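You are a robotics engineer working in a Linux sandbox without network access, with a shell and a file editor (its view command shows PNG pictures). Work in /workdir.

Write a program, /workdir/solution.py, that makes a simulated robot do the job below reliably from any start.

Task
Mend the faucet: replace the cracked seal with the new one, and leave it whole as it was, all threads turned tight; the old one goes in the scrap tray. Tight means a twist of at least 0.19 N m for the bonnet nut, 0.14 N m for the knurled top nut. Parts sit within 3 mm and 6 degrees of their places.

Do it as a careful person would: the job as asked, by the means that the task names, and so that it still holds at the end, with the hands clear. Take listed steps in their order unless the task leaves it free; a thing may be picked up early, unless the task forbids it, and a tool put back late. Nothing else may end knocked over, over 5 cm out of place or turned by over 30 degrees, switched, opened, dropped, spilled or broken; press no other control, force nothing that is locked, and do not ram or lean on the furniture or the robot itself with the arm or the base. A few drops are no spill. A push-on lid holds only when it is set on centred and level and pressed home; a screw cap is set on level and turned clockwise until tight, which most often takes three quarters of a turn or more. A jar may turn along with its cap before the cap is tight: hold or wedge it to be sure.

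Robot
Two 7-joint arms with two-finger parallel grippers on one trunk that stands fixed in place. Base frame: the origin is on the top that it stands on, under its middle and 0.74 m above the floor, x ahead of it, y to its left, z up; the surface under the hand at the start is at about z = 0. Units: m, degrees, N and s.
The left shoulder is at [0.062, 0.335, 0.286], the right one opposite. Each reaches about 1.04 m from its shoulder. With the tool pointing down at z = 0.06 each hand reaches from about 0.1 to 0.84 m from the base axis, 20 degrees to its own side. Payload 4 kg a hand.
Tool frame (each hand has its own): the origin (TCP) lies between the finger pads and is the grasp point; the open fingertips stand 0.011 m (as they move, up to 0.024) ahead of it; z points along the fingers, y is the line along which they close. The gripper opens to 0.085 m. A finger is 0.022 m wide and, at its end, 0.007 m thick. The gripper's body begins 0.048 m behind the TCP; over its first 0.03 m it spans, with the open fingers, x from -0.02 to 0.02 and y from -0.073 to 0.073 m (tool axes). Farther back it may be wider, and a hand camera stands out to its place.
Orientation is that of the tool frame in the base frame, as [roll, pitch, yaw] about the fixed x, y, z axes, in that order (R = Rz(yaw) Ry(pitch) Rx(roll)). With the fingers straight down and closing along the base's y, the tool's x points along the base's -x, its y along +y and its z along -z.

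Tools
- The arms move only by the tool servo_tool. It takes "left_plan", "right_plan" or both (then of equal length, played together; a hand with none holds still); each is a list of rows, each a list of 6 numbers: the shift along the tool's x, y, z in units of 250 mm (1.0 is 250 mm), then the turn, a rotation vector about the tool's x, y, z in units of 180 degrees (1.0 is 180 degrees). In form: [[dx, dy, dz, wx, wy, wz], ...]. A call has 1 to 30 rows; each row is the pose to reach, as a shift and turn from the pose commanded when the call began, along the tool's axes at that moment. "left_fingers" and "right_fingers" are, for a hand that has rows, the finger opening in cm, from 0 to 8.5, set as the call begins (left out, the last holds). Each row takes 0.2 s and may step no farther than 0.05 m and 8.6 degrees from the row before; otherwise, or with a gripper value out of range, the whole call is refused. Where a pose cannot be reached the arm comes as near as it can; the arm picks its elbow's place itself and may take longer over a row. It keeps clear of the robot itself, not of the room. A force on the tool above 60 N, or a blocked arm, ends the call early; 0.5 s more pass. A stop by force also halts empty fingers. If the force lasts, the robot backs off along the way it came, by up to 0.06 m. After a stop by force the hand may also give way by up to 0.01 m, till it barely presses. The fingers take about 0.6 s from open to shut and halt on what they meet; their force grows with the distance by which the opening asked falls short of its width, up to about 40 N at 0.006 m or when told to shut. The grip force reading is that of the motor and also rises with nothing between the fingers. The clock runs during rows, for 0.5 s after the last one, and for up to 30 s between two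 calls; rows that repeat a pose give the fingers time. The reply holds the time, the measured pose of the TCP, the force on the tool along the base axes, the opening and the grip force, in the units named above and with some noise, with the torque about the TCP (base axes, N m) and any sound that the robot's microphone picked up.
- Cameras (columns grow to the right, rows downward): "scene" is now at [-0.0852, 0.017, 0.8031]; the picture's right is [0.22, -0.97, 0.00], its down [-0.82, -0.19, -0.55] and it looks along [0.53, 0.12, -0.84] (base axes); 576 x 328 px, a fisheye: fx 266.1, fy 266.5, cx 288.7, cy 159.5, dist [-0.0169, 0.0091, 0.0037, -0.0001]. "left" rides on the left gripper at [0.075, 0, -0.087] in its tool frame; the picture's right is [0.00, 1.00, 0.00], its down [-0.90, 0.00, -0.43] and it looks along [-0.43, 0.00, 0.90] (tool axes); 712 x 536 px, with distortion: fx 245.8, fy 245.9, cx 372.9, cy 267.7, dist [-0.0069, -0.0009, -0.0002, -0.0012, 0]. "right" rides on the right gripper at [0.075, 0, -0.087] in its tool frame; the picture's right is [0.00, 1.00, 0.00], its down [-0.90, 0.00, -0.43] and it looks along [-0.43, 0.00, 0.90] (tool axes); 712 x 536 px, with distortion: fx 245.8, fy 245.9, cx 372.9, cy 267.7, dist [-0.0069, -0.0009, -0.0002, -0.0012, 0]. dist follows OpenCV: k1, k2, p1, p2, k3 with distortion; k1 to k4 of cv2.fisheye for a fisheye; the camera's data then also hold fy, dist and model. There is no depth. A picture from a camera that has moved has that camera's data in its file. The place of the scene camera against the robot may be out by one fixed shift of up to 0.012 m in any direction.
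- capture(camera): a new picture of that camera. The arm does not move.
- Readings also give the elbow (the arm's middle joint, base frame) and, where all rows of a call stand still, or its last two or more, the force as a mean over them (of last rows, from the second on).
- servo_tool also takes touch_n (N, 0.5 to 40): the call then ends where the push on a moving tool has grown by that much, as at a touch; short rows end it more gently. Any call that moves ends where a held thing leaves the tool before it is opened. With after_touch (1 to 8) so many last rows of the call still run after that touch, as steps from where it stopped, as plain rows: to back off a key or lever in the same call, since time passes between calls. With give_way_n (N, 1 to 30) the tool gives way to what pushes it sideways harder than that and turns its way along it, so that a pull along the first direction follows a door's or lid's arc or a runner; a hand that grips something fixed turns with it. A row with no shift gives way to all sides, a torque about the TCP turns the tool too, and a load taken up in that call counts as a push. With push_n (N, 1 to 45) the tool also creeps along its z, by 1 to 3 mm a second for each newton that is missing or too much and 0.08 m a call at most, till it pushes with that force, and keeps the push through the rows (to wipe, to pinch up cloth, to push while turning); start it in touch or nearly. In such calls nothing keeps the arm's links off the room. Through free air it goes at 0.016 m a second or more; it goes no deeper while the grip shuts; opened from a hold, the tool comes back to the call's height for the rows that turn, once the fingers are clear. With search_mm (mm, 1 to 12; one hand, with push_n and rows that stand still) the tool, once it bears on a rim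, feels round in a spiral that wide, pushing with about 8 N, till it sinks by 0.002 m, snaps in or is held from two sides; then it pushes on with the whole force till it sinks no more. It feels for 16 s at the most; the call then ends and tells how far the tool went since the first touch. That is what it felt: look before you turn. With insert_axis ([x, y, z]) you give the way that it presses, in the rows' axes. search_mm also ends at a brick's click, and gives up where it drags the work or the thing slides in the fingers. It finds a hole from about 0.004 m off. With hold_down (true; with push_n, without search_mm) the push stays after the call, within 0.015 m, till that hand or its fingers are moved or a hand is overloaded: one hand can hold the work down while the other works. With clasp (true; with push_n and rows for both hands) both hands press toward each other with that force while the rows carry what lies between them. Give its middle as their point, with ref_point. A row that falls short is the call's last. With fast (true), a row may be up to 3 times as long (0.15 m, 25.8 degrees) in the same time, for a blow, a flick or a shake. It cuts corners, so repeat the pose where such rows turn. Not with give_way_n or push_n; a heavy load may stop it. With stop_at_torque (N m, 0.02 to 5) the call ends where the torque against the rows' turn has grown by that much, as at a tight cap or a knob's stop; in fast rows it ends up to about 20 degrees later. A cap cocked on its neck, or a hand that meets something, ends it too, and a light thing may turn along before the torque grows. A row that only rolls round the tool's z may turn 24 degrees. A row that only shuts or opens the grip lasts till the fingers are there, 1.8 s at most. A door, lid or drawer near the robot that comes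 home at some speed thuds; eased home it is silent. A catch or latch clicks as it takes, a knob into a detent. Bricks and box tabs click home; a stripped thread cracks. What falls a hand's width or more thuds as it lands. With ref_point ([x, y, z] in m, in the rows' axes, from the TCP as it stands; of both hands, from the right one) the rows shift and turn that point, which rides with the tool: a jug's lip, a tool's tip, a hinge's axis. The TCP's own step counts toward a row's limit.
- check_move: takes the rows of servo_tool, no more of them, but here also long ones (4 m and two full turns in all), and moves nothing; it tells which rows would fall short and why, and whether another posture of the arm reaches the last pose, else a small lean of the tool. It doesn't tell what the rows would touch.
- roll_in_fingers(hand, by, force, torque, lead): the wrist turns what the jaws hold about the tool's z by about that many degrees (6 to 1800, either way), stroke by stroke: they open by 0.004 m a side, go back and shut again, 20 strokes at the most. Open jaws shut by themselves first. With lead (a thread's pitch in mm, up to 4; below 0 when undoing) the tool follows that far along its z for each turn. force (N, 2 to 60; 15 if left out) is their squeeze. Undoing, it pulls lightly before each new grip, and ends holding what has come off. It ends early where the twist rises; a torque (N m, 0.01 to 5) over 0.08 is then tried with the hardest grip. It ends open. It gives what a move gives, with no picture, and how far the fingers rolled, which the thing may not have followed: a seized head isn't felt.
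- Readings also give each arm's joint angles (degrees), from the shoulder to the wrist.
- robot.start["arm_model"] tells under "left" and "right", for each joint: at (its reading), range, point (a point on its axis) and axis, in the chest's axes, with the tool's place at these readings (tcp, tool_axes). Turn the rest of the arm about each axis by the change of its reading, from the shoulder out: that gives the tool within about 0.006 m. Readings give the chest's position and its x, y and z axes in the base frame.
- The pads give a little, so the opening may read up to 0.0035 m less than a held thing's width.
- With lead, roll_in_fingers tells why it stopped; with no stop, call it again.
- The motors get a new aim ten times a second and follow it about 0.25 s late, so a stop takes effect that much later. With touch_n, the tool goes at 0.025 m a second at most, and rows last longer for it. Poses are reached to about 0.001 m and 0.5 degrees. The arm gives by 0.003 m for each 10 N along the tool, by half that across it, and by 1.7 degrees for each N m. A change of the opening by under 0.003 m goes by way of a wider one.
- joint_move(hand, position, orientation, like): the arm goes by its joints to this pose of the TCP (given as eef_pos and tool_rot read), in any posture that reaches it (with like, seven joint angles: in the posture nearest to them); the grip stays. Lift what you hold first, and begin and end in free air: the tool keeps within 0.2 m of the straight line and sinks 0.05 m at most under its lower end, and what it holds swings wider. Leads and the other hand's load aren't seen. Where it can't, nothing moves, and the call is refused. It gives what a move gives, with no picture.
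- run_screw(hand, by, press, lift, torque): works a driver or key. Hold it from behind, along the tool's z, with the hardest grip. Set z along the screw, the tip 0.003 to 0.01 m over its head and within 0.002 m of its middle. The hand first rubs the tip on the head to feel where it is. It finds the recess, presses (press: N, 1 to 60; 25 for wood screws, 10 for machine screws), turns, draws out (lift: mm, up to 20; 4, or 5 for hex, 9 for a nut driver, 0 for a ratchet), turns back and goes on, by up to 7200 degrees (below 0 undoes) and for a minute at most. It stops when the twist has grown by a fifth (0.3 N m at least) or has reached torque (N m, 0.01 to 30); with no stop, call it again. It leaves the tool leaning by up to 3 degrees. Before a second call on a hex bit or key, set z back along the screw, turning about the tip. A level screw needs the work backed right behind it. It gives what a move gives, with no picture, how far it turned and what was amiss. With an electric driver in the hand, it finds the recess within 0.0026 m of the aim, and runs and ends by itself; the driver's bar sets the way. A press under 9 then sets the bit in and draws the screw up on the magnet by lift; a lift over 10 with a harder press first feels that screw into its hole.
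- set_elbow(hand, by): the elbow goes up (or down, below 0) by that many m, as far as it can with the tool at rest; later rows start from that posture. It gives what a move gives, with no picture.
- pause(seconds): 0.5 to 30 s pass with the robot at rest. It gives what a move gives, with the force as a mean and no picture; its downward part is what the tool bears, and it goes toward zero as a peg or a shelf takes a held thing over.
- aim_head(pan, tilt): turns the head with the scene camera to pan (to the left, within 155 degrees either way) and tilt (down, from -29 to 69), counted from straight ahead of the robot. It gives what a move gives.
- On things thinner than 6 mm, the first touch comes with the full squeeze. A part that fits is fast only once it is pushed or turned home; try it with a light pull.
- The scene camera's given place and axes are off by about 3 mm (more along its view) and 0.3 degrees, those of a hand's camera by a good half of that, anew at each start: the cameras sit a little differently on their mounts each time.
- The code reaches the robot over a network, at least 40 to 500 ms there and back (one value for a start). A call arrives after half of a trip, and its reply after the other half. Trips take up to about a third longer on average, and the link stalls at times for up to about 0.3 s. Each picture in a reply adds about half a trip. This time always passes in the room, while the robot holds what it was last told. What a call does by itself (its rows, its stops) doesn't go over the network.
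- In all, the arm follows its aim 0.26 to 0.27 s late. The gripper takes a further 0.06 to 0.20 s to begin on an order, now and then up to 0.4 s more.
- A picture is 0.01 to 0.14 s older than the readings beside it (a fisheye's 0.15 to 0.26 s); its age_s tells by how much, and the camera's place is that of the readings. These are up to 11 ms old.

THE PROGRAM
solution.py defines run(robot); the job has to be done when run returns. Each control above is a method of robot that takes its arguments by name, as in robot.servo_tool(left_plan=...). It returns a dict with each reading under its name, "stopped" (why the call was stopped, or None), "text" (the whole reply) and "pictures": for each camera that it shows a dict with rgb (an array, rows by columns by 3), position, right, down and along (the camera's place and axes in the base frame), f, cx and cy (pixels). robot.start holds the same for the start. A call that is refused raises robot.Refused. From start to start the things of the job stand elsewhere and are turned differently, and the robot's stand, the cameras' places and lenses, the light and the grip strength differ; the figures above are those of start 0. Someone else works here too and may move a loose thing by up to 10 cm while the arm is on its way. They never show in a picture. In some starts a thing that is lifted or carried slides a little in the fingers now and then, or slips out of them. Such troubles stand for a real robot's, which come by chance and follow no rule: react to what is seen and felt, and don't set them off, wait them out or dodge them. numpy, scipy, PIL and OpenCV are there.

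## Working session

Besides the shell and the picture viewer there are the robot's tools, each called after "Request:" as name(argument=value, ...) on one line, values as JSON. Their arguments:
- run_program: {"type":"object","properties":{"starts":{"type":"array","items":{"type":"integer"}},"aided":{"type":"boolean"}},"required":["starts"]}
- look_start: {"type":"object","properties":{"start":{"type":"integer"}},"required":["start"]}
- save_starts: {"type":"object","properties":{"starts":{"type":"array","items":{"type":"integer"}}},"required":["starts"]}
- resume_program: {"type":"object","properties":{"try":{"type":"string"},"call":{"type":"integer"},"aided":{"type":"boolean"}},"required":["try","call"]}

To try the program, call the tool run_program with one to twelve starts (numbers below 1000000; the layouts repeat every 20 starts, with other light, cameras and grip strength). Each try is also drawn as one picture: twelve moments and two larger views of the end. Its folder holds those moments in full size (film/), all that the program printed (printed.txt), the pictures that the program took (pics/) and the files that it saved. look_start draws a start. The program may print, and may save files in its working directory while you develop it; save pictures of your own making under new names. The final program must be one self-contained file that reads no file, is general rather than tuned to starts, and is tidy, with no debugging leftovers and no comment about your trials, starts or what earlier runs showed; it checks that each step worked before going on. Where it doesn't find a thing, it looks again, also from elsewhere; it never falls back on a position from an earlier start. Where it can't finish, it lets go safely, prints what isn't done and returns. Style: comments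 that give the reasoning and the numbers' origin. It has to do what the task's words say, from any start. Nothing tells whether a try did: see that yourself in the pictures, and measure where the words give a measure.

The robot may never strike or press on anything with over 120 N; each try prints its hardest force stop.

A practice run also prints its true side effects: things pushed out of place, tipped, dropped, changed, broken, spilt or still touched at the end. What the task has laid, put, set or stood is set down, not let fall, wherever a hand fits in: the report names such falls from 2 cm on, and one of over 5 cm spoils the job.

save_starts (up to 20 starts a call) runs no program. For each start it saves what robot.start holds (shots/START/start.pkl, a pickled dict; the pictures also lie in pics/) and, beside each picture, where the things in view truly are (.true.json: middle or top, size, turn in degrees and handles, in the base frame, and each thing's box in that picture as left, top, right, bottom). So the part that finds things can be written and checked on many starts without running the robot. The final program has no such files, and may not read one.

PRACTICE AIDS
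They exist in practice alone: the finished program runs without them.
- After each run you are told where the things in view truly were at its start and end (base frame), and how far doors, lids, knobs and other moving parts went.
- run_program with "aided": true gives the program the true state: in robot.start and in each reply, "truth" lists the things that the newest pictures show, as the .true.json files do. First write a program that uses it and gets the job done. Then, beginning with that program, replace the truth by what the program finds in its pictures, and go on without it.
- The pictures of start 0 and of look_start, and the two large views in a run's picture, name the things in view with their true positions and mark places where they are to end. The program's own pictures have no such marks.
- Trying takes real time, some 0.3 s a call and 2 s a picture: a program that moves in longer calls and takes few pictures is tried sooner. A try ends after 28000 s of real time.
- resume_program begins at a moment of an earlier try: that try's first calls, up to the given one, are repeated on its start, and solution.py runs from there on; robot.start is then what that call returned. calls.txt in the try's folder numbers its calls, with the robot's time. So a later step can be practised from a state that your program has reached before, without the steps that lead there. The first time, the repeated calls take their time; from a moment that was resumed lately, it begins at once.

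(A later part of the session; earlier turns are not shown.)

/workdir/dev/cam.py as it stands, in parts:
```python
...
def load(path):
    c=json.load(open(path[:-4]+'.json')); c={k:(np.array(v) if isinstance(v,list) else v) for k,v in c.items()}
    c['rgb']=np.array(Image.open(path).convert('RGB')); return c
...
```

```bash
cd /workdir; for f in dev/e3.py dev/e4.py dev/e5.py dev/e6.py; do echo "### $f"; cat $f; done; cat dev/cam.py dev/last.sh dev/mont.py
```

```text
### dev/e3.py
def run(robot):
    st = {'r': robot.start}
    L = Arm(robot, 'left', st); Rr = Arm(robot, 'right', st)
    Rr.move([0.25,-0.3,0.42], down(0))
    R = down(0)
    L.move([0.5,0.06,0.2], R, fingers=3.4); L.log('a')
    for z in (0.19,0.18,0.179,0.178,0.17):
        L.move([0.5,0.06,z], R); L.log('a')
    L.move([0.5,0.06,0.16], R, step=0.002); L.log('slow')
    L.run(L.roll(165-L.J[6])); L.log('wound')
    L.move([0.5,0.06,0.146]); L.log('at nut')
    z=0.146
    for k in range(12):
        p0=L.pc.copy()
        ps=L.here()+L.line(p0+0.001*UP)
        ps+=L.roll(-329, ps[-1])
        ps+=L.line(p0+0.003*UP, frm=ps[-1]); ps+=[ps[-1]]*2
        L.play(ps, 0); L.log(f'undo{k}')
        if k%3==0: look(robot,'left',['top nut'])
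        if abs(L.F[2])<2 and L.p[2]>p0[2]+0.0025: break
        p0[2]+=0.00091
        ps=L.here()+L.line(p0)
        ps+=L.roll(329, ps[-1])
        L.play(ps, 3.2); L.log('back')
    L.by([0,0,0.02],step=0.005); L.log('lift')
    look(robot,'left',['top nut','lever'])
### dev/e4.py
A=np.array([0.5,0.06,0])
def side(robot, L, names=None, z=0.135):
    p,R=L.pc.copy(),L.Rc.copy()
    L.move([0.5,0.16,0.22], down(-90,20))
    L.move([0.5,0.095,z+0.03], down(-90,35))
    look(robot,'left',names)
    L.move([0.5,0.12,0.22], down(-90,20))
def put(L, xy, z, f):
    L.move([*L.pc[:2],0.19]); L.move([*xy,0.19]); L.move([*xy,z+0.006])
    L.move([*xy,z-0.006], touch_n=3, step=0.004); L.log('put')
    L.grip(f); L.move([*xy,0.19])
def run(robot):
    st = {'r': robot.start}
    L = Arm(robot, 'left', st)
    L.move([0.5,0.06,0.19], down(0))
    put(L,[0.62,0.2],0.026,4.5)
    L.move(A+0.175*UP, down(0), fingers=8.5); look(robot,'left',['top nut','lever'])
    side(robot,L,[])
    L.move(A+0.175*UP, down(90), fingers=4.5); L.log('over lever')
    L.move(A+0.129*UP); look(robot,'left',['lever'])
    L.grip(0,2); L.log('lever shut'); look(robot,'left',['lever'])
    L.by([0,0,0.005],step=0.0025,hold=2); L.log('lever up'); 
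    L.by([0,0,0.03],step=0.005,hold=2); L.log('lever up'); look(robot,'left',['lever','dome'])
    put(L,[0.54,0.22],0.026,4.5); L.move([0.54,0.22,0.08]); look(robot,'left',['lever','dome'])
    L.move([0.54,0.22,0.19])
    L.move(A+0.165*UP, down(0), fingers=8.5); look(robot,'left',[])
    side(robot,L,[])
    L.move(A+0.175*UP, down(0), fingers=6.5)
    L.move(A+0.109*UP); 
    L.grip(0,2); L.log('dome shut'); look(robot,'left',['dome'])
    L.by([0,0,0.005],step=0.0025,hold=2); L.log('dome up'); 
    L.by([0,0,0.05],step=0.01,hold=2); L.log('dome up'); look(robot,'left',['lever','dome'])
    put(L,[0.46,0.2],0.023,6.5)
    L.move(A+0.165*UP, down(0), fingers=8.5); look(robot,'left',['dome'])
    side(robot,L,[])
    L.move(A+0.175*UP, down(-20), fingers=6.5); L.log('end')
### dev/e5.py
A=np.array([0.5,0.06,0])
def run(robot):
    st,L,Rr=arms(robot)
    L.go(A+0.175*UP, -75,fingers=6.5); L.log('a')
    L.move(A+0.109*UP, touch_n=5); L.log('a')
    L.grip(0,2); L.log('dome shut'); look(robot,'left',['dome'])
    L.by([0,0,0.005],step=0.0025,hold=2); L.log('dome up'); 
    L.by([0,0,0.05],step=0.01,hold=2); L.log('dome up'); look(robot,'left',['dome'])
    put(L,[0.62,0.28],0.023,6.5)
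    L.move(A+0.165*UP, fingers=8.5); look(robot,'left',['dome'])
    L.run(L.roll(329),fingers=6.2); L.log('wound')
    L.move(A+0.089*UP, touch_n=5); L.log('at bonnet')
    for k in range(10):
        p0=L.pc.copy(); p0[:2]=A[:2]
        ps=L.here()+L.line(p0+0.001*UP)
        ps+=L.roll(-329, ps[-1])
        ps+=L.line(p0+0.004*UP, frm=ps[-1]); ps+=[ps[-1]]*2
        L.play(ps, 0); L.log(f'undo{k}')
        if k%2==0: look(robot,'left',['bonnet'])
        if L.r['stopped']: return
        if abs(L.F[2])<2.5 and L.p[2]>p0[2]+0.0033: break
        p0[2]+=0.00137
        ps=L.here()+L.line(p0)
        ps+=L.roll(329, ps[-1])
        L.play(ps, 6.2, fast=True); L.log('back')
    L.by([0,0,0.07],step=0.01,hold=2); L.log('lift')
    look(robot,'left',['bonnet','ring'])
    put(L,[0.70,0.22],0.024,6.5)
    L.go(A+0.165*UP, -75, fingers=8.5); look(robot,'left',['bonnet'])
    L.go([0.5,0.11,0.15], -90, 40); look(robot,'left',[]);
    L.go([0.5,0.11,0.11], -90, 50); look(robot,'left',[]);
    L.go([0.5,0.11,0.15], -90, 38); L.log('end')
### dev/e6.py
A=np.array([0.5,0.06,0])
def run(robot):
    st,L,Rr=arms(robot)
    th=38; yaw=-90
    c=corner(yaw,th,0.048); print(c)
    L.go(A+c+0.10*UP+[0,0.04,0],yaw,th,fingers=6.4)
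    L.go(A+c+0.075*UP,yaw,th); L.log('a')
    L.move(A+c+0.056*UP,touch_n=3); L.log('at ring'); look(robot,'left',['ring'])
    L.grip(0,2); L.log('ring shut'); look(robot,'left',['ring'])
    L.by([0,0,0.025],step=0.005,hold=2); L.log('ring up');look(robot,'left',['ring'])
    L.by([0,0,0.065],step=0.02,hold=2); L.log('ring up');look(robot,'left',['ring'])
    P=np.array([0.76,0.30,0])
    L.go(P+c+0.14*UP,yaw,th); L.move(P+c+0.01*UP); L.move(P+c-0.004*UP,touch_n=3,step=0.004); L.log('put'); look(robot,'left',['ring'])
    L.grip(6.4); L.by([0,0,0.16])
    # spout by its tube
    G=A+[-0.052,0,0.041-0.010+tip(0.018)]
    L.go(G+0.12*UP,0,0,fingers=4.0); L.log('over'); L.move(G+0.02*UP); L.move(G,touch_n=3); L.log('at tube'); look(robot,'left',['spout'])
    L.grip(0,2); L.log('tube shut'); look(robot,'left',['spout'])
    L.by([0,0,0.02],step=0.004,hold=2); L.log('up'); look(robot,'left',['spout'])
    L.by([0,0,0.04],step=0.008,hold=2); L.log('up'); 
    L.by([0,0,0.07],step=0.02,hold=2); L.log('up'); look(robot,'left',['spout','crack'])
    peg=A+[0.11,0,0]; a=-120
    G2=peg+Rz(a)@(G-A)
    L.go(G2+0.13*UP,a,0); L.log('over peg')
    L.move(G2+0.03*UP); look(robot,'left',['spout'])
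    L.move(G2-0.02*UP,touch_n=4); L.log('on peg'); look(robot,'left',['spout'])
    L.grip(4.0); look(robot,'left',['spout']); L.by([0,0,0.14])
    L.go(A+c+0.10*UP+[0,0.04,0],yaw,th,fingers=6.4);look(robot,'left',['spout','crack'])
    L.move(A+c+0.03*UP); L.log('a')
    L.move(A+c+0.005*UP,touch_n=3); L.log('at seal'); L.by([0,0,0.001]); look(robot,'left',['crack'])
    L.grip(0,2); L.log('seal shut'); look(robot,'left',['crack'])
    L.by([0,0,0.02],step=0.005,hold=2); L.log('seal up');look(robot,'left',['crack'])
    L.by([0,0,0.05],step=0.01,hold=2); L.log('seal up')
    L.by([0,0,0.065],step=0.02,hold=2); L.log('seal up');look(robot,'left',['crack'])
import numpy as np, cv2, json, glob
from PIL import Image
def load(path):
    c=json.load(open(path[:-4]+'.json')); c={k:(np.array(v) if isinstance(v,list) else v) for k,v in c.items()}
    c['rgb']=np.array(Image.open(path).convert('RGB')); return c
def pic(run,n): return load(sorted(glob.glob(f'/workdir/runs/{run}*/pics/{n}*.png'))[0])
def project(c,P):
    d=np.asarray(P,float)-c['position']
    z=d@c['along']; x=d@c['right']/z; y=d@c['down']/z
    k=c['dist']
    if c['model']=='fisheye':
        r=np.hypot(x,y)+1e-12; t=np.arctan(r); s=t*(1+k[0]*t**2+k[1]*t**4+k[2]*t**6+k[3]*t**8)/r
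        x,y=x*s,y*s
    else:
        r2=x*x+y*y; s=1+k[0]*r2+k[1]*r2**2+k[4]*r2**3
        x,y=x*s+2*k[2]*x*y+k[3]*(r2+2*x*x), y*s+k[2]*(r2+2*y*y)+2*k[3]*x*y
    return np.stack([c['cx']+c['f']*x,c['cy']+c['fy']*y],-1)
def rect(c,o,u,v,ur,vr,res):
    a=np.arange(ur[0],ur[1],res); b=np.arange(vr[1],vr[0],-res)
    P=np.array(o)+a[None,:,None]*np.array(u)+b[:,None,None]*np.array(v)
    uv=project(c,P).astype(np.float32)
    im=cv2.remap(c['rgb'],uv[...,0],uv[...,1],cv2.INTER_CUBIC)
    for t in np.arange(np.ceil(ur[0]*100),ur[1]*100):
        x=int(round((t/100-ur[0])/res)); im[::4,x:x+1]=(0,255,255); cv2.putText(im,f'{int(t*10)}',(x+1,10),0,0.35,(255,255,0))
    for t in np.arange(np.ceil(vr[0]*100),vr[1]*100):
        y=int(round((vr[1]-t/100)/res)); im[y:y+1,::4]=(0,255,255); cv2.putText(im,f'{int(t*10)}',(0,y-1),0,0.35,(255,255,0))
    return im
#!/bin/bash
date; cd /workdir/runs; d=$(ls -d * | tail -1); echo $d; cat $d/printed.txt
import sys
from PIL import Image, ImageDraw
import glob
run=sorted(glob.glob('/workdir/runs/'+sys.argv[1]+'*'))[0]
x0,y0,x1,y1=map(int,sys.argv[2].split(',')); sc=float(sys.argv[3]); cols=int(sys.argv[4])
names=sys.argv[5:] or [f.split('/')[-1][:-4] for f in sorted(glob.glob(run+'/pics/*.png')) if 'scene' not in f]
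w,h=int((x1-x0)*sc),int((y1-y0)*sc)
im=Image.new('RGB',(w*cols,h*((len(names)+cols-1)//cols)))
for k,n in enumerate(names):
    f=sorted(glob.glob(run+'/pics/'+n+'*.png'))[0]
    a=Image.open(f).crop((x0,y0,x1,y1)).rotate(180).resize((w,h),Image.BICUBIC)
    ImageDraw.Draw(a).text((3,3),n,fill=(255,255,0))
    im.paste(a,((k%cols)*w,(k//cols)*h))
im.save('/workdir/pics/m.png')
```

```bash
cd /workdir; for f in dev/e7.py dev/e8.py dev/e9.py dev/t_ik.py; do echo "### $f"; cat $f; done; ls runs runs/*; cat shots/0/pics/000_left.true.json | head -120
```

```text
### dev/e7.py
A=np.array([0.5,0.06,0])
def play4(L,tag):
    p0=L.pc.copy()
    for d in ([1,0,0],[-1,0,0]):
        L.move(p0+0.005*np.array(d),touch_n=2,step=0.002); L.log(tag+str(d))
    L.move(p0)
def run(robot):
    st,L,Rr=arms(robot)
    th=38; yaw=-90
    c=corner(yaw,th,0.048)
    T=np.array([0.77,0.06,0])
    L.go(T+c+0.13*UP,-60,th); L.log('tray'); look(robot,'left',['crack'])
    L.go(T+c+0.045*UP,-60,20); 
    L.move(T+c+0.0*UP,touch_n=3); L.log('tray'); look(robot,'left',['crack'])
    L.grip(5.8); L.by([0,0,0.15]); look(robot,'left',['crack'])
    S=np.array([0.381,0.265,0])
    L.go(S+c+0.15*UP,yaw,th,fingers=6.6); L.move(S+c+0.02*UP); look(robot,'left',['new'])
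    L.move(S+c+0.0015*UP,touch_n=3); L.log('at new')
    L.grip(0); L.log('shut'); look(robot,'left',['new'])
    L.by([0,0,0.14]); L.move(A+c+0.14*UP); L.log('over'); look(robot,'left',['new'])
    L.move(A+c+0.09*UP); L.move(A+c+0.04*UP,touch_n=3); L.log('on')
    play4(L,'seal')
    L.move(A+c+0.005*UP,touch_n=3); L.log('seated'); look(robot,'left',['new'])
    L.grip(6.4); L.by([0,0.0,0.03]); L.by([0,0.04,0.1]); look(robot,'left',['new'])
    peg=A+[0.11,0,0]; a=-120
    G=np.array([-0.052,0,0.041-0.010+tip(0.018)-0.019])
    piv=np.array([-0.024,0,0])
    Rt=Ry(-8)
    G2=peg+0.006*UP+Rz(a)@(piv+Rt@(G-piv))
    L.go(G2+0.14*UP,a,8,fingers=4.0); L.move(G2+0.02*UP);L.move(G2,touch_n=3); L.log('at tube')
    L.grip(0); L.log('shut'); look(robot,'left',['spout'])
    L.by([0,0,0.05],step=0.01); L.by([0,0,0.11])
    G3=A+G+0.019*UP
    L.go(G3+0.125*UP,0,0); L.log('over'); look(robot,'left',['spout'])
    L.move(G3+0.07*UP); L.move(G3+0.02*UP,touch_n=4); L.log('on');look(robot,'left',['spout'])
    if L.r['stopped']:
        L.play(L.here()*3,push_n=8,search_mm=4); L.log('search')
    play4(L,'spout')
    L.move(G3-0.005*UP,touch_n=4); L.log('seated');look(robot,'left',['spout'])
    L.grip(4.0); L.by([0,0,0.13]); look(robot,'left',['spout','new'])
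    P=np.array([0.761,0.299,0])
    L.go(P+c+0.15*UP,yaw,th,fingers=6.6); L.move(P+c+0.02*UP); L.move(P+c+0.0025*UP,touch_n=3); L.grip(0); L.log('ring')
    L.by([0,0,0.14]); L.move(A+c+0.14*UP); L.log('over'); look(robot,'left',['ring'])
    L.move(A+c+0.09*UP); L.move(A+c+0.05*UP,touch_n=3); L.log('on'); look(robot,'left',['ring'])
    L.grip(6.4); L.by([0,0.04,0.1]); look(robot,'left',['ring'])
    B=np.array([0.699,0.22,0])
    L.go(B+0.18*UP,270,0,fingers=6.6); L.move(B+0.04*UP); look(robot,'left',['bonnet']); L.move(B+0.0255*UP,touch_n=3); L.grip(0); L.log('bonnet')
    L.by([0,0,0.14]); L.go(A+0.165*UP,-60,0); L.log('over'); look(robot,'left',['bonnet'])
    L.move(A+0.115*UP); L.move(A+0.08*UP,touch_n=4); L.log('on'); look(robot,'left',['bonnet'])
    L.log('end')
### dev/e8.py
A=np.array([0.5,0.06,0])
def run(robot):
    st,L,Rr=arms(robot)
    th=38; yaw=-90
    c=corner(yaw,th,0.048)
    P=np.array([0.761,0.299,0])
    L.go(P+c+0.15*UP,yaw,th,fingers=6.6); L.go(P+c+0.02*UP,yaw,th); L.move(P+c+0.003*UP,touch_n=3); L.grip(0); L.log('ring')
    L.by([0,0,0.14]); L.go(A+c+0.14*UP,yaw,th); L.log('over'); look(robot,'left',['ring'])
    L.go(A+c+0.09*UP+[0,0.0015,0],yaw,th); L.log('a'); L.move(A+c+0.05*UP+[0,0.0015,0],touch_n=7); L.log('on'); look(robot,'left',['ring'])
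    L.grip(6.4); L.by([0,0.04,0.1]); look(robot,'left',['ring'])
    B=np.array([0.699,0.22,0])
    L.go(B+0.18*UP,270,0,fingers=6.6); L.go(B+0.04*UP,270); look(robot,'left',['bonnet']); L.move(B+0.0255*UP,touch_n=3); L.grip(0); L.log('bonnet')
    L.by([0,0,0.14]); L.go(A+0.165*UP,285,0); L.log('over'); look(robot,'left',['bonnet'])
    L.go(A+0.115*UP,285); L.move(A+0.08*UP,touch_n=4); L.log('on'); look(robot,'left',['bonnet'])
    L.by([0,0,-0.0015],hold=2); L.log('press')
    z=L.p[2]
    for k in range(9):
        p0=np.array([*A[:2],z-0.0015])
        ps=L.here()+L.line(p0)
        ps+=L.roll(329, ps[-1])
        L.play(ps, 0, held=True, stop_at_torque=0.12); L.log(f'do{k}')
        if k<2 or L.r['stopped']: look(robot,'left',['bonnet'])
        if L.r['stopped']: break
        z-=0.00137
        ps=L.here()+L.line(np.array([*A[:2],z]))
        ps+=L.roll(-329, ps[-1])
        L.play(ps, 6.0); L.log('back')
    L.play(L.here()*4,held=True); L.log('rest')
    for k in range(5):
        L.play(L.roll(2)+L.roll(2)*3,held=True); L.log('more')
        if abs(L.T[2])>0.35: break
    look(robot,'left',['bonnet','ring','spout'])
    L.grip(6.5); L.by([0,0,0.07]); L.log('end')
### dev/e9.py
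A=np.array([0.5,0.06,0])
def run(robot):
    st,L,Rr=arms(robot)
    L.go(A+0.11*UP,120); L.move(A+0.0895*UP); L.grip(0); L.log('grip')
    for k in range(14):
        L.play(L.roll(4)*4,held=True); L.log('more')
        if k%4==3: look(robot,'left',['bonnet','spout'])
        if abs(L.T[2])>0.6: break
    look(robot,'left',['bonnet','ring','spout'])
    L.grip(6.5); L.by([0,0,0.08])
    D=np.array([0.619,0.28,0])
    L.go(D+0.17*UP,90); L.go(D+0.04*UP,90); L.move(D+0.0235*UP,touch_n=3); L.grip(0); L.log('dome')
    L.by([0,0,0.14]); L.go(A+0.16*UP,90); L.go(A+0.125*UP+[0.002,0,0],90); look(robot,'left',['dome'])
    L.move(A+0.10*UP+[0.002,0,0],touch_n=6); L.log('dome on'); look(robot,'left',['dome'])
    L.grip(6.5); L.by([0,0,0.06]); t=look(robot,'left',['dome','lever'])
    l=t['faucet lever']; a=l['yaw']-180
    H=np.array([*l['centre'][:2],0])+Rz(a)@[0,0.03,0]
    L.go(H+0.17*UP,a+90,fingers=4.5); L.go(H+0.05*UP,a+90); look(robot,'left',['lever']); L.move(H+0.0255*UP,touch_n=3); L.grip(0); L.log('lever'); look(robot,'left',['lever'])
    L.by([0,0,0.14]); L.go(A+0.165*UP,90); L.go(A+0.158*UP,90); L.log('over'); look(robot,'left',['lever'])
    L.move(A+0.12*UP,touch_n=5); L.log('lever on'); look(robot,'left',['lever'])
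    L.play(L.roll(12,astep=2),held=True,stop_at_torque=0.06); L.log('yaw+'); look(robot,'left',['lever'])
    L.play(L.roll(-24,astep=2),held=True,stop_at_torque=0.06); L.log('yaw-'); look(robot,'left',['lever'])
    L.go(L.pc,90)
    L.grip(4.5); L.by([0,0,0.05]); look(robot,'left',['lever'])
    N=np.array([0.621,0.2,0])
    L.go(N+0.17*UP,285,fingers=4.0); L.go(N+0.04*UP,285); L.move(N+0.0265*UP,touch_n=3); L.grip(0); L.log('nut')
    L.by([0,0,0.14]); L.go(A+0.17*UP,285); L.go(A+0.162*UP,285); L.log('over'); look(robot,'left',['top nut'])
    L.move(A+0.14*UP,touch_n=4); L.log('on'); look(robot,'left',['top nut'])
    z=L.p[2]
    for k in range(9):
        p0=np.array([*A[:2],z-0.0015])
        ps=L.here()+L.line(p0)
        ps+=L.roll(329, ps[-1])
        L.play(ps, 0, held=True, stop_at_torque=0.1); L.log(f'do{k}')
        if k<1 or L.r['stopped']: look(robot,'left',['top nut'])
        if L.r['stopped']: break
        z-=0.00091
        ps=L.here()+L.line(np.array([*A[:2],z]))
        ps+=L.roll(-329, ps[-1])
        L.play(ps, 3.2)
    for k in range(14):
        L.play(L.roll(4)*4,held=True); L.log('more')
        if k%4==3: look(robot,'left',['top nut','lever'])
        if abs(L.T[2])>0.5: break
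    look(robot,'left',['top nut','lever'])
    L.grip(4.5); L.by([0,0,0.07]); L.log('end')
### dev/t_ik.py
exec(open('lib2.py').read())
def feas(k,p,yaw,tilt):
    sh=k.pt[1]; az=np.degrees(np.arctan2(p[1]-sh[1],p[0]-sh[0]))
    # from a neutral posture above the target
    q=k.q0.copy(); p0,R0,_,_=k.fk(q)
    best=None
    d=wrap(yaw-yaw_of(R0))
    for dd in (d,d-360*np.sign(d+1e-9)):
        ps=[(p0+(p-p0)*t, down(yaw_of(R0)+dd*t)) for t in np.linspace(0,1,12)]+[(p,down(yaw,tilt*t)) for t in np.linspace(0,1,5)]
        qs,e=k.follow(q,ps)
        m=np.degrees(np.minimum(qs[-1]-k.lim[:,0],k.lim[:,1]-qs[-1]).min())-(1000 if e>2e-3 else 0)
        if best is None or m>best[0]: best=(m,np.degrees(qs[-1]).round().astype(int).tolist())
    return best
s=pickle.load(open('../shots/0/start.pkl','rb')); k=Kin(s,'left')
for A in ([0.45,0.06],[0.65,0.06],[0.65,0.11],[0.16,0.05]):
    for z in (0.033,0.16):
        print(A,z,[(y,round(feas(k,np.array([*A,z]),y,38)[0])) for y in range(0,360,30)])
for A in ([0.72,0.06],[0.92,0.06],[0.92,0.11],[0.16,-0.22]):
    for t in (0,20,38):
        print('tray',A,t,[(y,round(feas(k,np.array([*A,0.035]),y,t)[0])) for y in range(0,360,30)])
for A in ([0.29,0.17],[0.29,0.02],[0.32,0.24],[0.57,0.31],[0.5,-0.125],[0.624,-0.03],[0.335,0.164]):
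    print('seal',A,[(y,round(feas(k,np.array([*A,0.026]),y,38)[0])) for y in range(0,360,30)])
runs:
002_start0
003_start0
004_start0
005_start0
006_start0
007_start0
008_start0
009_start0
010_start0
011_start0

runs/002_start0:
calls.txt
film.png
pics
printed.txt
solution.py

runs/003_start0:
calls.txt
film.png
printed.txt
solution.py

runs/004_start0:
calls.txt
film.png
printed.txt
solution.py

runs/005_start0:
calls.txt
film.png
printed.txt
solution.py

runs/006_start0:
calls.txt
film.png
printed.txt
solution.py

runs/007_start0:
calls.txt
film.png
printed.txt
solution.py

runs/008_start0:
calls.txt
film.png
printed.txt
solution.py

runs/009_start0:
calls.txt
film.png
printed.txt
solution.py

runs/010_start0:
calls.txt
film.png
printed.txt
solution.py

runs/011_start0:
calls.txt
film.png
printed.txt
solution.py
{"time_s": 0.0, "things": [{"name": "new seal", "centre": [0.381, 0.265, 0.005], "size": [0.048, 0.048, 0.01], "yaw": 137.0, "tilt": 0, "foot_top_z": [0.0, 0.01], "box": [409, 206, 435, 232]}, {"name": "swivel spout", "centre": [0.431, 0.06, 0.055], "size": [0.185, 0.049, 0.073], "yaw": -180.0, "tilt": 1, "foot_top_z": [0.017, 0.092], "box": [299, 201, 332, 289]}, {"name": "glide ring", "centre": [0.499, 0.06, 0.059], "size": [0.047, 0.047, 0.011], "yaw": -180.0, "tilt": 1, "foot_top_z": [0.053, 0.065], "box": [306, 275, 329, 289]}, {"name": "dome trim", "centre": [0.5, 0.06, 0.094], "size": [0.048, 0.048, 0.017], "yaw": -180.0, "tilt": 0, "foot_top_z": [0.086, 0.103], "box": [298, 282, 326, 308]}, {"name": "faucet lever", "centre": [0.5, 0.03, 0.111], "size": [0.023, 0.084, 0.017], "yaw": -180.0, "tilt": 1, "foot_top_z": [0.102, 0.12], "box": [268, 292, 319, 310]}, {"name": "bonnet nut", "centre": [0.5, 0.06, 0.079], "size": [0.05, 0.05, 0.028], "yaw": -180.0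, "tilt": 0, "foot_top_z": [0.064, 0.093], "box": [300, 277, 329, 299]}, {"name": "knurled top nut", "centre": [0.5, 0.06, 0.129], "size": [0.024, 0.024, 0.017], "yaw": -180.0, "tilt": 0, "foot_top_z": [0.12, 0.137], "box": [299, 299, 315, 316]}, {"name": "cracked seal", "centre": [0.5, 0.06, 0.014], "size": [0.048, 0.048, 0.01], "yaw": -180.0, "tilt": 1, "foot_top_z": [0.009, 0.02], "box": [322, 265, 332, 277]}, {"name": "scrap tray", "top": [0.77, 0.06, 0.004], "size": [0.11, 0.09], "yaw": -180.0}, {"name": "faucet leaflet", "centre": [0.591, -0.294, 0.133], "size": [0.42, 0.193, 0.265], "yaw": -161.0, "tilt": 0, "foot_top_z": [0.0, 0.265], "box": [-6, 209, 234, 466]}]}
```

View /workdir/start0/pics/000_scene.png

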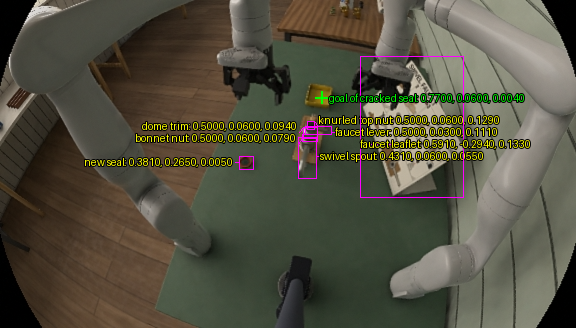

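View /workdir/shots/0/pics/000_left.png

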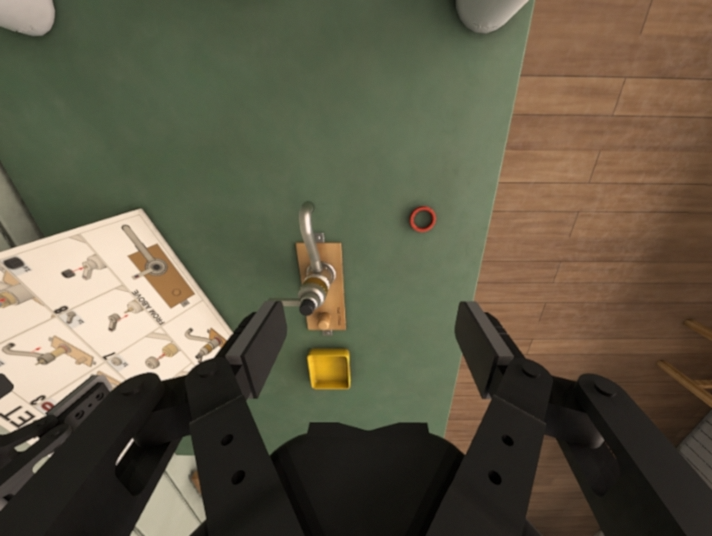

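```bash
cd /workdir/runs; for r in 006 007 008; do echo "#### $r"; cut -c1-200 ${r}_start0/printed.txt | grep -v "^      T" | sed 's/ e=\[[^]]*\]//; s/ J7=[-0-9.]*//' | head -70; done
```

```text
#### 006
True
[a] t=177.7 p=[0.5001, 0.0603, 0.1747] rot=[-179.7, 0.2, 105.0] F=[1.0, -0.4, -0.3] T=[0.0, -0.01, -0.01] w=0.0647 g=0.1
[a] t=181.0 p=[0.5001, 0.0599, 0.1086] rot=[-179.7, 0.2, 105.2] F=[0.5, 0.2, -0.7] T=[-0.01, 0.01, -0.04] w=0.0647 g=0.0
[dome shut] t=183.0 p=[0.4999, 0.0598, 0.1084] rot=[-179.7, 0.2, 105.2] F=[0.3, 0.5, 0.4] T=[0.0, 0.03, -0.01] w=0.0463 g=39.8
[dome up] t=184.9 p=[0.4996, 0.0601, 0.1137] rot=[-179.7, 0.2, 105.2] F=[0.0, 0.6, -0.1] T=[0.02, 0.01, 0.06] w=0.0463 g=39.4
[dome up] t=187.0 p=[0.4995, 0.0601, 0.1643] rot=[-179.7, 0.2, 105.2] F=[0.0, -0.6, 0.0] T=[0.02, 0.01, -0.02] w=0.0463 g=40.2
[put] t=193.1 p=[0.619, 0.28, 0.0226] rot=[180.0, 0.2, 105.1] F=[-0.2, -0.3, 1.0] T=[-0.01, 0.03, -0.01] w=0.0463 g=39.5 STOP=stopped in row 3 (left hand): the force on the 
[wound] t=203.5 p=[0.5011, 0.0605, 0.166] rot=[-179.6, -0.1, 135.8] F=[0.8, -1.1, -1.3] T=[0.0, 0.0, -0.02] w=0.0624 g=0.0
[at bonnet] t=207.2 p=[0.4992, 0.0593, 0.0896] rot=[-179.8, -0.3, 136.0] F=[-0.4, 0.0, 0.2] T=[0.03, -0.01, -0.03] w=0.0624 g=0.1
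[undo0] t=213.6 p=[0.5002, 0.0595, 0.0912] rot=[-180.0, 0.3, 105.5] F=[-3.3, 2.8, -5.0] T=[0.1, -0.09, 0.0] w=0.0483 g=39.5
[back] t=220.7 p=[0.5007, 0.0597, 0.0902] rot=[-179.5, 0.1, 136.0] F=[0.0, -0.8, -0.5] T=[0.03, 0.01, -0.01] w=0.0627 g=0.1
[undo1] t=227.1 p=[0.5003, 0.0595, 0.092] rot=[179.9, 0.3, 105.2] F=[-0.7, 2.0, -9.3] T=[0.05, -0.17, 0.01] w=0.0485 g=39.6
[back] t=233.8 p=[0.501, 0.06, 0.0921] rot=[-179.8, 0.2, 136.0] F=[0.0, 0.5, 0.3] T=[0.03, -0.02, 0.02] w=0.063 g=0.1
[undo2] t=240.4 p=[0.5002, 0.0594, 0.0934] rot=[-180.0, 0.2, 105.5] F=[-2.2, 2.6, -7.9] T=[-0.04, -0.14, -0.01] w=0.0484 g=38.9
[back] t=247.5 p=[0.5008, 0.0602, 0.0943] rot=[-179.7, -0.1, 136.2] F=[-0.2, 0.6, -0.4] T=[-0.02, 0.01, 0.01] w=0.0629 g=0.1
[undo3] t=253.8 p=[0.5001, 0.0595, 0.0956] rot=[180.0, 0.2, 105.5] F=[-3.2, 2.0, -6.1] T=[-0.05, -0.15, -0.02] w=0.0483 g=39.0
[back] t=261.3 p=[0.499, 0.0593, 0.0961] rot=[-179.5, 0.1, 136.4] F=[-0.5, -0.3, -0.6] T=[-0.04, 0.01, 0.04] w=0.0614 g=0.1
[undo4] t=267.9 p=[0.5, 0.0605, 0.0978] rot=[-180.0, 0.1, 105.4] F=[1.3, 2.6, -2.7] T=[-0.08, -0.23, -0.03] w=0.0486 g=39.6
[back] t=274.6 p=[0.501, 0.0606, 0.0977] rot=[-179.5, 0.1, 136.2] F=[0.7, -0.6, 0.1] T=[0.02, 0.02, -0.01] w=0.0628 g=0.0
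[undo5] t=280.9 p=[0.4998, 0.0603, 0.0989] rot=[180.0, -0.1, 105.4] F=[0.4, 2.9, -3.5] T=[-0.02, -0.16, 0.01] w=0.0485 g=39.7
[back] t=287.6 p=[0.5007, 0.0598, 0.0987] rot=[-179.6, -0.1, 135.9] F=[-0.2, 0.1, -0.1] T=[-0.03, -0.01, 0.0] w=0.0616 g=0.0
[undo6] t=294.2 p=[0.4996, 0.0593, 0.1022] rot=[-179.8, 0.1, 105.0] F=[0.1, 0.3, -0.8] T=[0.01, -0.01, 0.01] w=0.0483 g=39.4
[lift] t=297.2 p=[0.4998, 0.0594, 0.1723] rot=[-179.8, 0.1, 105.0] F=[0.1, 0.2, -1.7] T=[-0.02, 0.02, -0.03] w=0.0483 g=39.3
[put] t=303.9 p=[0.7003, 0.2196, 0.026] rot=[-179.9, 0.1, 105.0] F=[-0.7, -0.6, 0.7] T=[-0.01, 0.0, 0.01] w=0.0483 g=39.7 STOP=stopped in row 3 (left hand): the force on the
[end] t=315.6 p=[0.4994, 0.1099, 0.1506] rot=[-179.9, 38.2, 90.4] F=[-0.1, 0.3, 0.6] T=[-0.01, 0.0, -0.01] w=0.0853 g=0.1
#### 007
True
[-1.04808621e-18  4.72016068e-03  2.39084919e-02]
[a] t=316.9 p=[0.4996, 0.0648, 0.0992] rot=[179.7, 38.0, 89.5] F=[0.5, 0.2, -0.5] T=[0.0, 0.01, -0.04] w=0.0643 g=0.0
[at ring] t=319.1 p=[0.5003, 0.0653, 0.0809] rot=[179.6, 38.1, 89.5] F=[-0.1, 0.4, -0.3] T=[-0.02, 0.0, 0.01] w=0.0643 g=0.1
[ring shut] t=321.4 p=[0.5003, 0.0654, 0.081] rot=[179.6, 38.1, 89.5] F=[-0.2, 0.0, 0.8] T=[0.01, 0.01, 0.01] w=0.0476 g=39.4
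[ring up] t=323.6 p=[0.5004, 0.0654, 0.1059] rot=[179.6, 38.1, 89.5] F=[-0.1, 0.7, -0.6] T=[-0.03, 0.0, -0.03] w=0.0476 g=40.0
[ring up] t=325.7 p=[0.5001, 0.0652, 0.1708] rot=[179.6, 38.1, 89.5] F=[0.1, -0.5, 0.3] T=[-0.01, -0.03, 0.01] w=0.0476 g=39.4
[put] t=331.9 p=[0.7612, 0.3047, 0.0274] rot=[-179.9, 38.0, 89.8] F=[0.0, 0.6, 0.0] T=[-0.02, -0.03, 0.0] w=0.047 g=39.8 STOP=stopped in row 4 (left hand): the force on the 
[over] t=339.4 p=[0.4487, 0.0595, 0.1745] rot=[180.0, 0.3, -179.9] F=[-0.3, -0.9, 1.3] T=[-0.02, 0.05, 0.01] w=0.0399 g=0.0
[at tube] t=342.2 p=[0.4489, 0.0591, 0.0547] rot=[179.9, 0.3, -179.9] F=[-0.3, 0.0, -0.4] T=[0.0, 0.01, 0.03] w=0.0399 g=0.0
[tube shut] t=343.9 p=[0.4487, 0.0594, 0.0548] rot=[179.8, 0.4, -179.8] F=[-0.3, 1.4, -0.1] T=[0.07, -0.03, 0.04] w=0.0188 g=39.6
[up] t=346.4 p=[0.4485, 0.0594, 0.0739] rot=[179.9, 0.4, -179.9] F=[0.3, -0.7, -2.3] T=[-0.02, -0.06, 0.03] w=0.0188 g=40.1
[up] t=348.7 p=[0.4476, 0.0594, 0.1146] rot=[179.9, 0.4, -179.9] F=[0.8, -0.1, -2.3] T=[0.02, -0.04, 0.01] w=0.0188 g=39.5
[up] t=350.6 p=[0.4486, 0.0595, 0.1845] rot=[179.9, 0.4, -179.9] F=[0.0, 0.4, -1.2] T=[0.01, -0.01, -0.03] w=0.0188 g=40.0
[over peg] t=354.6 p=[0.6354, 0.1041, 0.1858] rot=[179.8, -0.3, 60.2] F=[-0.7, -0.3, -1.4] T=[0.01, 0.01, -0.03] w=0.0188 g=39.6
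[on peg] t=359.1 p=[0.6362, 0.1042, 0.0408] rot=[179.9, -0.2, 60.2] F=[-1.0, -0.3, -2.1] T=[-0.05, 0.04, 0.01] w=0.0188 g=40.2 STOP=stopped in row 2 (left hand): the force o
[a] t=365.9 p=[0.5001, 0.0655, 0.0527] rot=[180.0, 38.0, 89.7] F=[-0.3, -0.2, -0.6] T=[0.02, 0.01, -0.01] w=0.064 g=0.1
[at seal] t=367.6 p=[0.5005, 0.0658, 0.0286] rot=[180.0, 38.0, 89.7] F=[0.3, 0.1, 0.3] T=[-0.01, 0.02, 0.01] w=0.064 g=0.1
[seal shut] t=370.3 p=[0.5005, 0.0672, 0.0328] rot=[-180.0, 38.1, 89.7] F=[-0.8, 2.5, 6.4] T=[0.03, 0.07, -0.08] w=0.0479 g=38.0
[seal up] t=372.4 p=[0.5001, 0.0663, 0.0496] rot=[-180.0, 37.9, 89.7] F=[-1.1, 1.3, -1.8] T=[0.04, 0.01, -0.01] w=0.0479 g=38.2
[seal up] t=374.7 p=[0.5004, 0.0655, 0.0999] rot=[179.9, 38.1, 89.7] F=[-0.5, 0.2, -0.3] T=[-0.01, -0.02, 0.03] w=0.0479 g=37.7
[seal up] t=376.6 p=[0.5004, 0.0664, 0.1651] rot=[179.9, 38.1, 89.7] F=[0.4, 0.3, 0.0] T=[0.03, -0.01, -0.01] w=0.0479 g=37.9
#### 008
True
[tray] t=380.3 p=[0.7687, 0.0648, 0.1536] rot=[179.9, 38.0, 119.8] F=[-0.5, -0.2, 0.2] T=[0.05, -0.05, -0.02] w=0.0478 g=38.5
[tray] t=384.6 p=[0.7696, 0.0644, 0.0347] rot=[179.8, 20.1, 119.8] F=[-1.3, -0.1, 0.5] T=[-0.03, -0.01, -0.01] w=0.0478 g=37.8 STOP=stopped in row 2 (left hand): the force 
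[at new] t=395.4 p=[0.3796, 0.269, 0.0287] rot=[-179.7, 38.1, 90.5] F=[0.7, 0.5, 1.0] T=[0.0, 0.04, 0.0] w=0.0657 g=0.0
[shut] t=397.2 p=[0.3797, 0.2692, 0.0287] rot=[-179.7, 38.1, 90.5] F=[0.3, -0.7, -0.5] T=[0.01, 0.02, 0.02] w=0.0463 g=39.9
[over] t=401.7 p=[0.5, 0.0649, 0.1653] rot=[-179.7, 38.1, 90.5] F=[0.2, 0.1, -0.6] T=[-0.02, -0.03, -0.02] w=0.0463 g=40.3
[on] t=406.4 p=[0.5, 0.0638, 0.0648] rot=[-179.6, 38.1, 90.5] F=[0.0, 0.1, 0.0] T=[-0.01, 0.0, 0.0] w=0.0463 g=39.3
[seal[1, 0, 0]] t=407.6 p=[0.5006, 0.0639, 0.0652] rot=[-179.7, 38.0, 90.5] F=[-1.4, -0.6, -0.6] T=[0.01, -0.04, -0.02] w=0.0463 g=39.4 STOP=stopped in row 3 (left hand): th
[seal[-1, 0, 0]] t=408.9 p=[0.4995, 0.0638, 0.0652] rot=[-179.7, 38.1, 90.5] F=[-0.2, -0.7, -0.6] T=[0.02, 0.01, 0.03] w=0.0463 g=39.7 STOP=stopped in row 3 (left hand): the
[seated] t=411.1 p=[0.5001, 0.0647, 0.0564] rot=[-179.7, 38.0, 90.5] F=[-0.3, -1.1, -1.3] T=[0.0, 0.03, 0.03] w=0.0463 g=40.0 STOP=stopped in row 1 (left hand): the force on
[at tube] t=419.8 p=[0.6387, 0.109, 0.0387] rot=[180.0, 7.9, 59.9] F=[-0.2, -0.1, 0.6] T=[-0.02, -0.02, -0.01] w=0.0398 g=0.1
[shut] t=421.1 p=[0.6388, 0.109, 0.0392] rot=[180.0, 7.9, 59.9] F=[0.3, -0.4, 0.6] T=[0.01, 0.04, -0.01] w=0.0186 g=40.0
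[over] t=432.0 p=[0.4478, 0.0603, 0.1824] rot=[-179.9, 0.1, 180.0] F=[-0.2, -0.1, -2.4] T=[0.02, -0.03, -0.01] w=0.0186 g=39.9
[on] t=436.1 p=[0.4474, 0.0601, 0.076] rot=[-179.9, 0.0, 179.9] F=[-2.7, -0.8, -1.0] T=[0.06, -0.03, -0.04] w=0.0186 g=40.2
[spout[1, 0, 0]] t=437.5 p=[0.4474, 0.0602, 0.0761] rot=[180.0, 0.0, 179.9] F=[-0.4, -1.5, -2.8] T=[-0.05, -0.02, -0.06] w=0.0186 g=39.4 STOP=stopped in row 3 (left hand): t
[spout[-1, 0, 0]] t=438.8 p=[0.4467, 0.0602, 0.0764] rot=[180.0, 0.1, 179.9] F=[-0.2, 0.0, -2.2] T=[0.05, -0.05, -0.02] w=0.0186 g=40.3 STOP=stopped in row 3 (left hand): th
[seated] t=441.5 p=[0.4476, 0.0604, 0.0573] rot=[180.0, 0.1, 180.0] F=[-1.2, -0.3, -2.0] T=[-0.01, -0.07, 0.0] w=0.0186 g=40.0 STOP=stopped in row 1 (left hand): the force o
Traceback (most recent call last):
  File "solution.py", line 177, in run
    L.go(P+c+0.15*UP,yaw,th,fingers=6.6); L.move(P+c+0.02*UP); L.move(P+c+0.0025*UP,touch_n=3); L.grip(0); L.log('ring')
    ~~~~^^^^^^^^^^^^^^^^^^^^^^^^^^^^^^^^
  File "solution.py", line 117, in go
    return s.run(ps+[ps[-1]]*hold, fingers, **kw)
           ~~~~~^^^^^^^^^^^^^^^^^^^^^^^^^^^^^^^^^
  File "solution.py", line 53, in run
    r = s.play(poses[k:k+30], fingers if k==0 else None, **kw)
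  File "solution.py", line 33, in play
    r = s.st['r'] = s.robot.servo_tool(**a, **kw)
                    ~~~~~~~~~~~~~~~~~~^^^^^^^^^^^
Refused: row 1 steps farther than a row can; nothing moved
```

```bash
cd /workdir; python3 - <<'E'
import json,glob,pickle
for s in range(20):
    th={}
    for f in glob.glob(f'shots/{s}/pics/*.true.json'):
        for t in json.load(open(f))['things']: th[t['name']]=t
    g=lambda n: th.get(n,{})
    st=pickle.load(open(f'shots/{s}/start.pkl','rb'))
    print(s,'nut',g('knurled top nut').get('centre'),g('knurled top nut').get('yaw'),'seal',g('new seal').get('centre'),'tray',g('scrap tray').get('top'),'leaf',g('faucet leaflet').get('centre'),g('faucet leaflet').get('yaw'), [n for n in th if n not in ('new seal','swivel spout','glide ring','dome trim','faucet lever','bonnet nut','knurled top nut','cracked seal','scrap tray','faucet leaflet')], st['left_eef_pos'],st['right_eef_pos'],st['head pan, tilt'])
E
```

```text
0 nut [0.5, 0.06, 0.129] -180.0 seal [0.381, 0.265, 0.005] tray [0.77, 0.06, 0.004] leaf [0.591, -0.294, 0.133] -161.0 [] [0.3359, 0.17, 0.3819] [0.4461, -0.1123, 0.331] [12.8, 56.8]
1 nut [0.6, 0.11, 0.129] -180.0 seal [0.395, -0.03, 0.005] tray [0.87, 0.11, 0.004] leaf [0.684, -0.199, 0.133] 168.0 [] [0.4024, 0.2222, 0.312] [0.4463, -0.1106, 0.3133] [-30.0, 51.3]
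2 nut [0.16, 0.05, 0.129] 90.0 seal [0.335, 0.164, 0.005] tray None leaf None None [] [0.4857, 0.2437, 0.3305] [0.3672, -0.0825, 0.3423] [31.3, 68.8]
3 nut [0.65, 0.06, 0.129] -180.0 seal [0.624, -0.03, 0.005] tray [0.92, 0.06, 0.004] leaf [0.598, -0.21, 0.133] -177.0 [] [0.3396, 0.1614, 0.4186] [0.3652, -0.0905, 0.3348] [-20.4, 25.8]
4 nut [0.6, 0.11, 0.129] -180.0 seal [0.455, 0.11, 0.005] tray [0.87, 0.11, 0.004] leaf [0.65, -0.144, 0.133] 162.0 [] [0.4069, 0.214, 0.361] [0.3667, -0.0833, 0.3936] [31.5, 62.2]
5 nut [0.55, 0.11, 0.129] -180.0 seal [0.32, 0.242, 0.005] tray [0.82, 0.11, 0.004] leaf [0.651, -0.162, 0.133] -168.0 [] [0.5075, 0.3686, 0.3303] [0.3728, -0.0491, 0.3965] [29.3, 68.0]
6 nut None None seal [0.411, 0.207, 0.005] tray [0.87, 0.11, 0.004] leaf None None [] [0.371, 0.2722, 0.3255] [0.3644, -0.0941, 0.3657] [-5.4, 44.8]
7 nut [0.6, 0.06, 0.129] -180.0 seal [0.353, -0.009, 0.005] tray [0.87, 0.06, 0.004] leaf [0.625, -0.262, 0.133] 172.0 [] [0.3275, 0.1846, 0.3735] [0.3664, -0.0845, 0.3665] [31.1, 36.7]
8 nut [0.55, 0.06, 0.129] -180.0 seal [0.51, -0.04, 0.005] tray [0.82, 0.06, 0.004] leaf [0.546, -0.292, 0.133] 163.0 [] [0.4206, 0.1858, 0.3523] [0.4358, -0.1468, 0.3582] [1.5, 32.6]
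9 nut [0.45, 0.06, 0.129] -180.0 seal [0.287, 0.17, 0.005] tray [0.72, 0.06, 0.004] leaf [0.557, -0.343, 0.133] 176.0 [] [0.3766, 0.2639, 0.3757] [0.3662, -0.0857, 0.3948] [16.3, 56.4]
10 nut [0.5, 0.06, 0.129] -180.0 seal [0.354, 0.123, 0.005] tray [0.77, 0.06, 0.004] leaf [0.578, -0.212, 0.133] 171.0 [] [0.3267, 0.1868, 0.3806] [0.4395, -0.1347, 0.3158] [31.7, 68.8]
11 nut [0.45, 0.06, 0.129] -180.0 seal [0.292, 0.019, 0.005] tray [0.72, 0.06, 0.004] leaf [0.554, -0.311, 0.133] 180.0 [] [0.4183, 0.1906, 0.3589] [0.3653, -0.0898, 0.3399] [-19.0, 53.5]
12 nut [0.55, 0.06, 0.129] -180.0 seal [0.5, -0.125, 0.005] tray [0.82, 0.06, 0.004] leaf [0.625, -0.307, 0.133] -171.0 [] [0.4278, 0.1682, 0.347] [0.3633, -0.098, 0.3632] [22.2, 41.4]
13 nut [0.65, 0.06, 0.129] -180.0 seal [0.368, 0.034, 0.005] tray [0.92, 0.06, 0.004] leaf [0.568, -0.172, 0.133] -171.0 [] [0.4023, 0.2225, 0.3914] [0.4438, -0.1208, 0.3219] [9.1, 34.1]
14 nut [0.55, 0.11, 0.129] -180.0 seal [0.571, 0.309, 0.005] tray [0.82, 0.11, 0.004] leaf [0.552, -0.257, 0.133] -165.0 [] [0.3862, 0.25, 0.3897] [0.3717, -0.0583, 0.3625] [16.3, 47.5]
15 nut [0.65, 0.06, 0.129] -180.0 seal [0.505, 0.18, 0.005] tray [0.92, 0.06, 0.004] leaf [0.621, -0.302, 0.133] -170.0 [] [0.3408, 0.1593, 0.4022] [0.3547, -0.1254, 0.3768] [17.8, 46.2]
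16 nut [0.65, 0.11, 0.129] -180.0 seal [0.449, 0.231, 0.005] tray [0.92, 0.11, 0.004] leaf [0.54, -0.163, 0.133] -179.0 [] [0.314, 0.2071, 0.4184] [0.3669, -0.0835, 0.3807] [-9.6, 46.6]
17 nut [0.45, 0.06, 0.129] -180.0 seal [0.297, 0.125, 0.005] tray [0.72, 0.06, 0.004] leaf [0.543, -0.176, 0.133] -174.0 [] [0.3806, 0.2584, 0.3153] [0.4527, -0.0799, 0.3523] [3.8, 36.6]
18 nut [0.6, 0.11, 0.129] -180.0 seal [0.335, 0.125, 0.005] tray [0.87, 0.11, 0.004] leaf [0.626, -0.196, 0.133] 168.0 [] [0.4534, 0.3, 0.3165] [0.3661, -0.0872, 0.3901] [26.6, 34.2]
19 nut [0.55, 0.06, 0.129] -180.0 seal [0.408, 0.052, 0.005] tray [0.82, 0.06, 0.004] leaf [0.491, -0.194, 0.133] 159.0 [] [0.3849, 0.2516, 0.3766] [0.3597, -0.1101, 0.3677] [-10.8, 29.9]
```

```bash
cd /workdir; ls runs/002_start0/pics | head -30; python3 - <<'E'
from PIL import Image
im=Image.new('RGB',(1424,1072))
for k,s in enumerate([2,3,13,4]):
    a=Image.open(f'shots/{s}/pics/000_left.png').rotate(180); im.paste(a,((k%2)*712,(k//2)*536))
im.save('pics/m.png')
im=Image.new('RGB',(576*3,328*3))
for k,s in enumerate([2,3,13,4,16,14,6,9,19]):
    a=Image.open(f'shots/{s}/pics/000_scene.png'); im.paste(a,((k%3)*576,(k//3)*328))
im.save('pics/m2.png')
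E
```

```text
005_left.png
009_left.png
029_left.png
```

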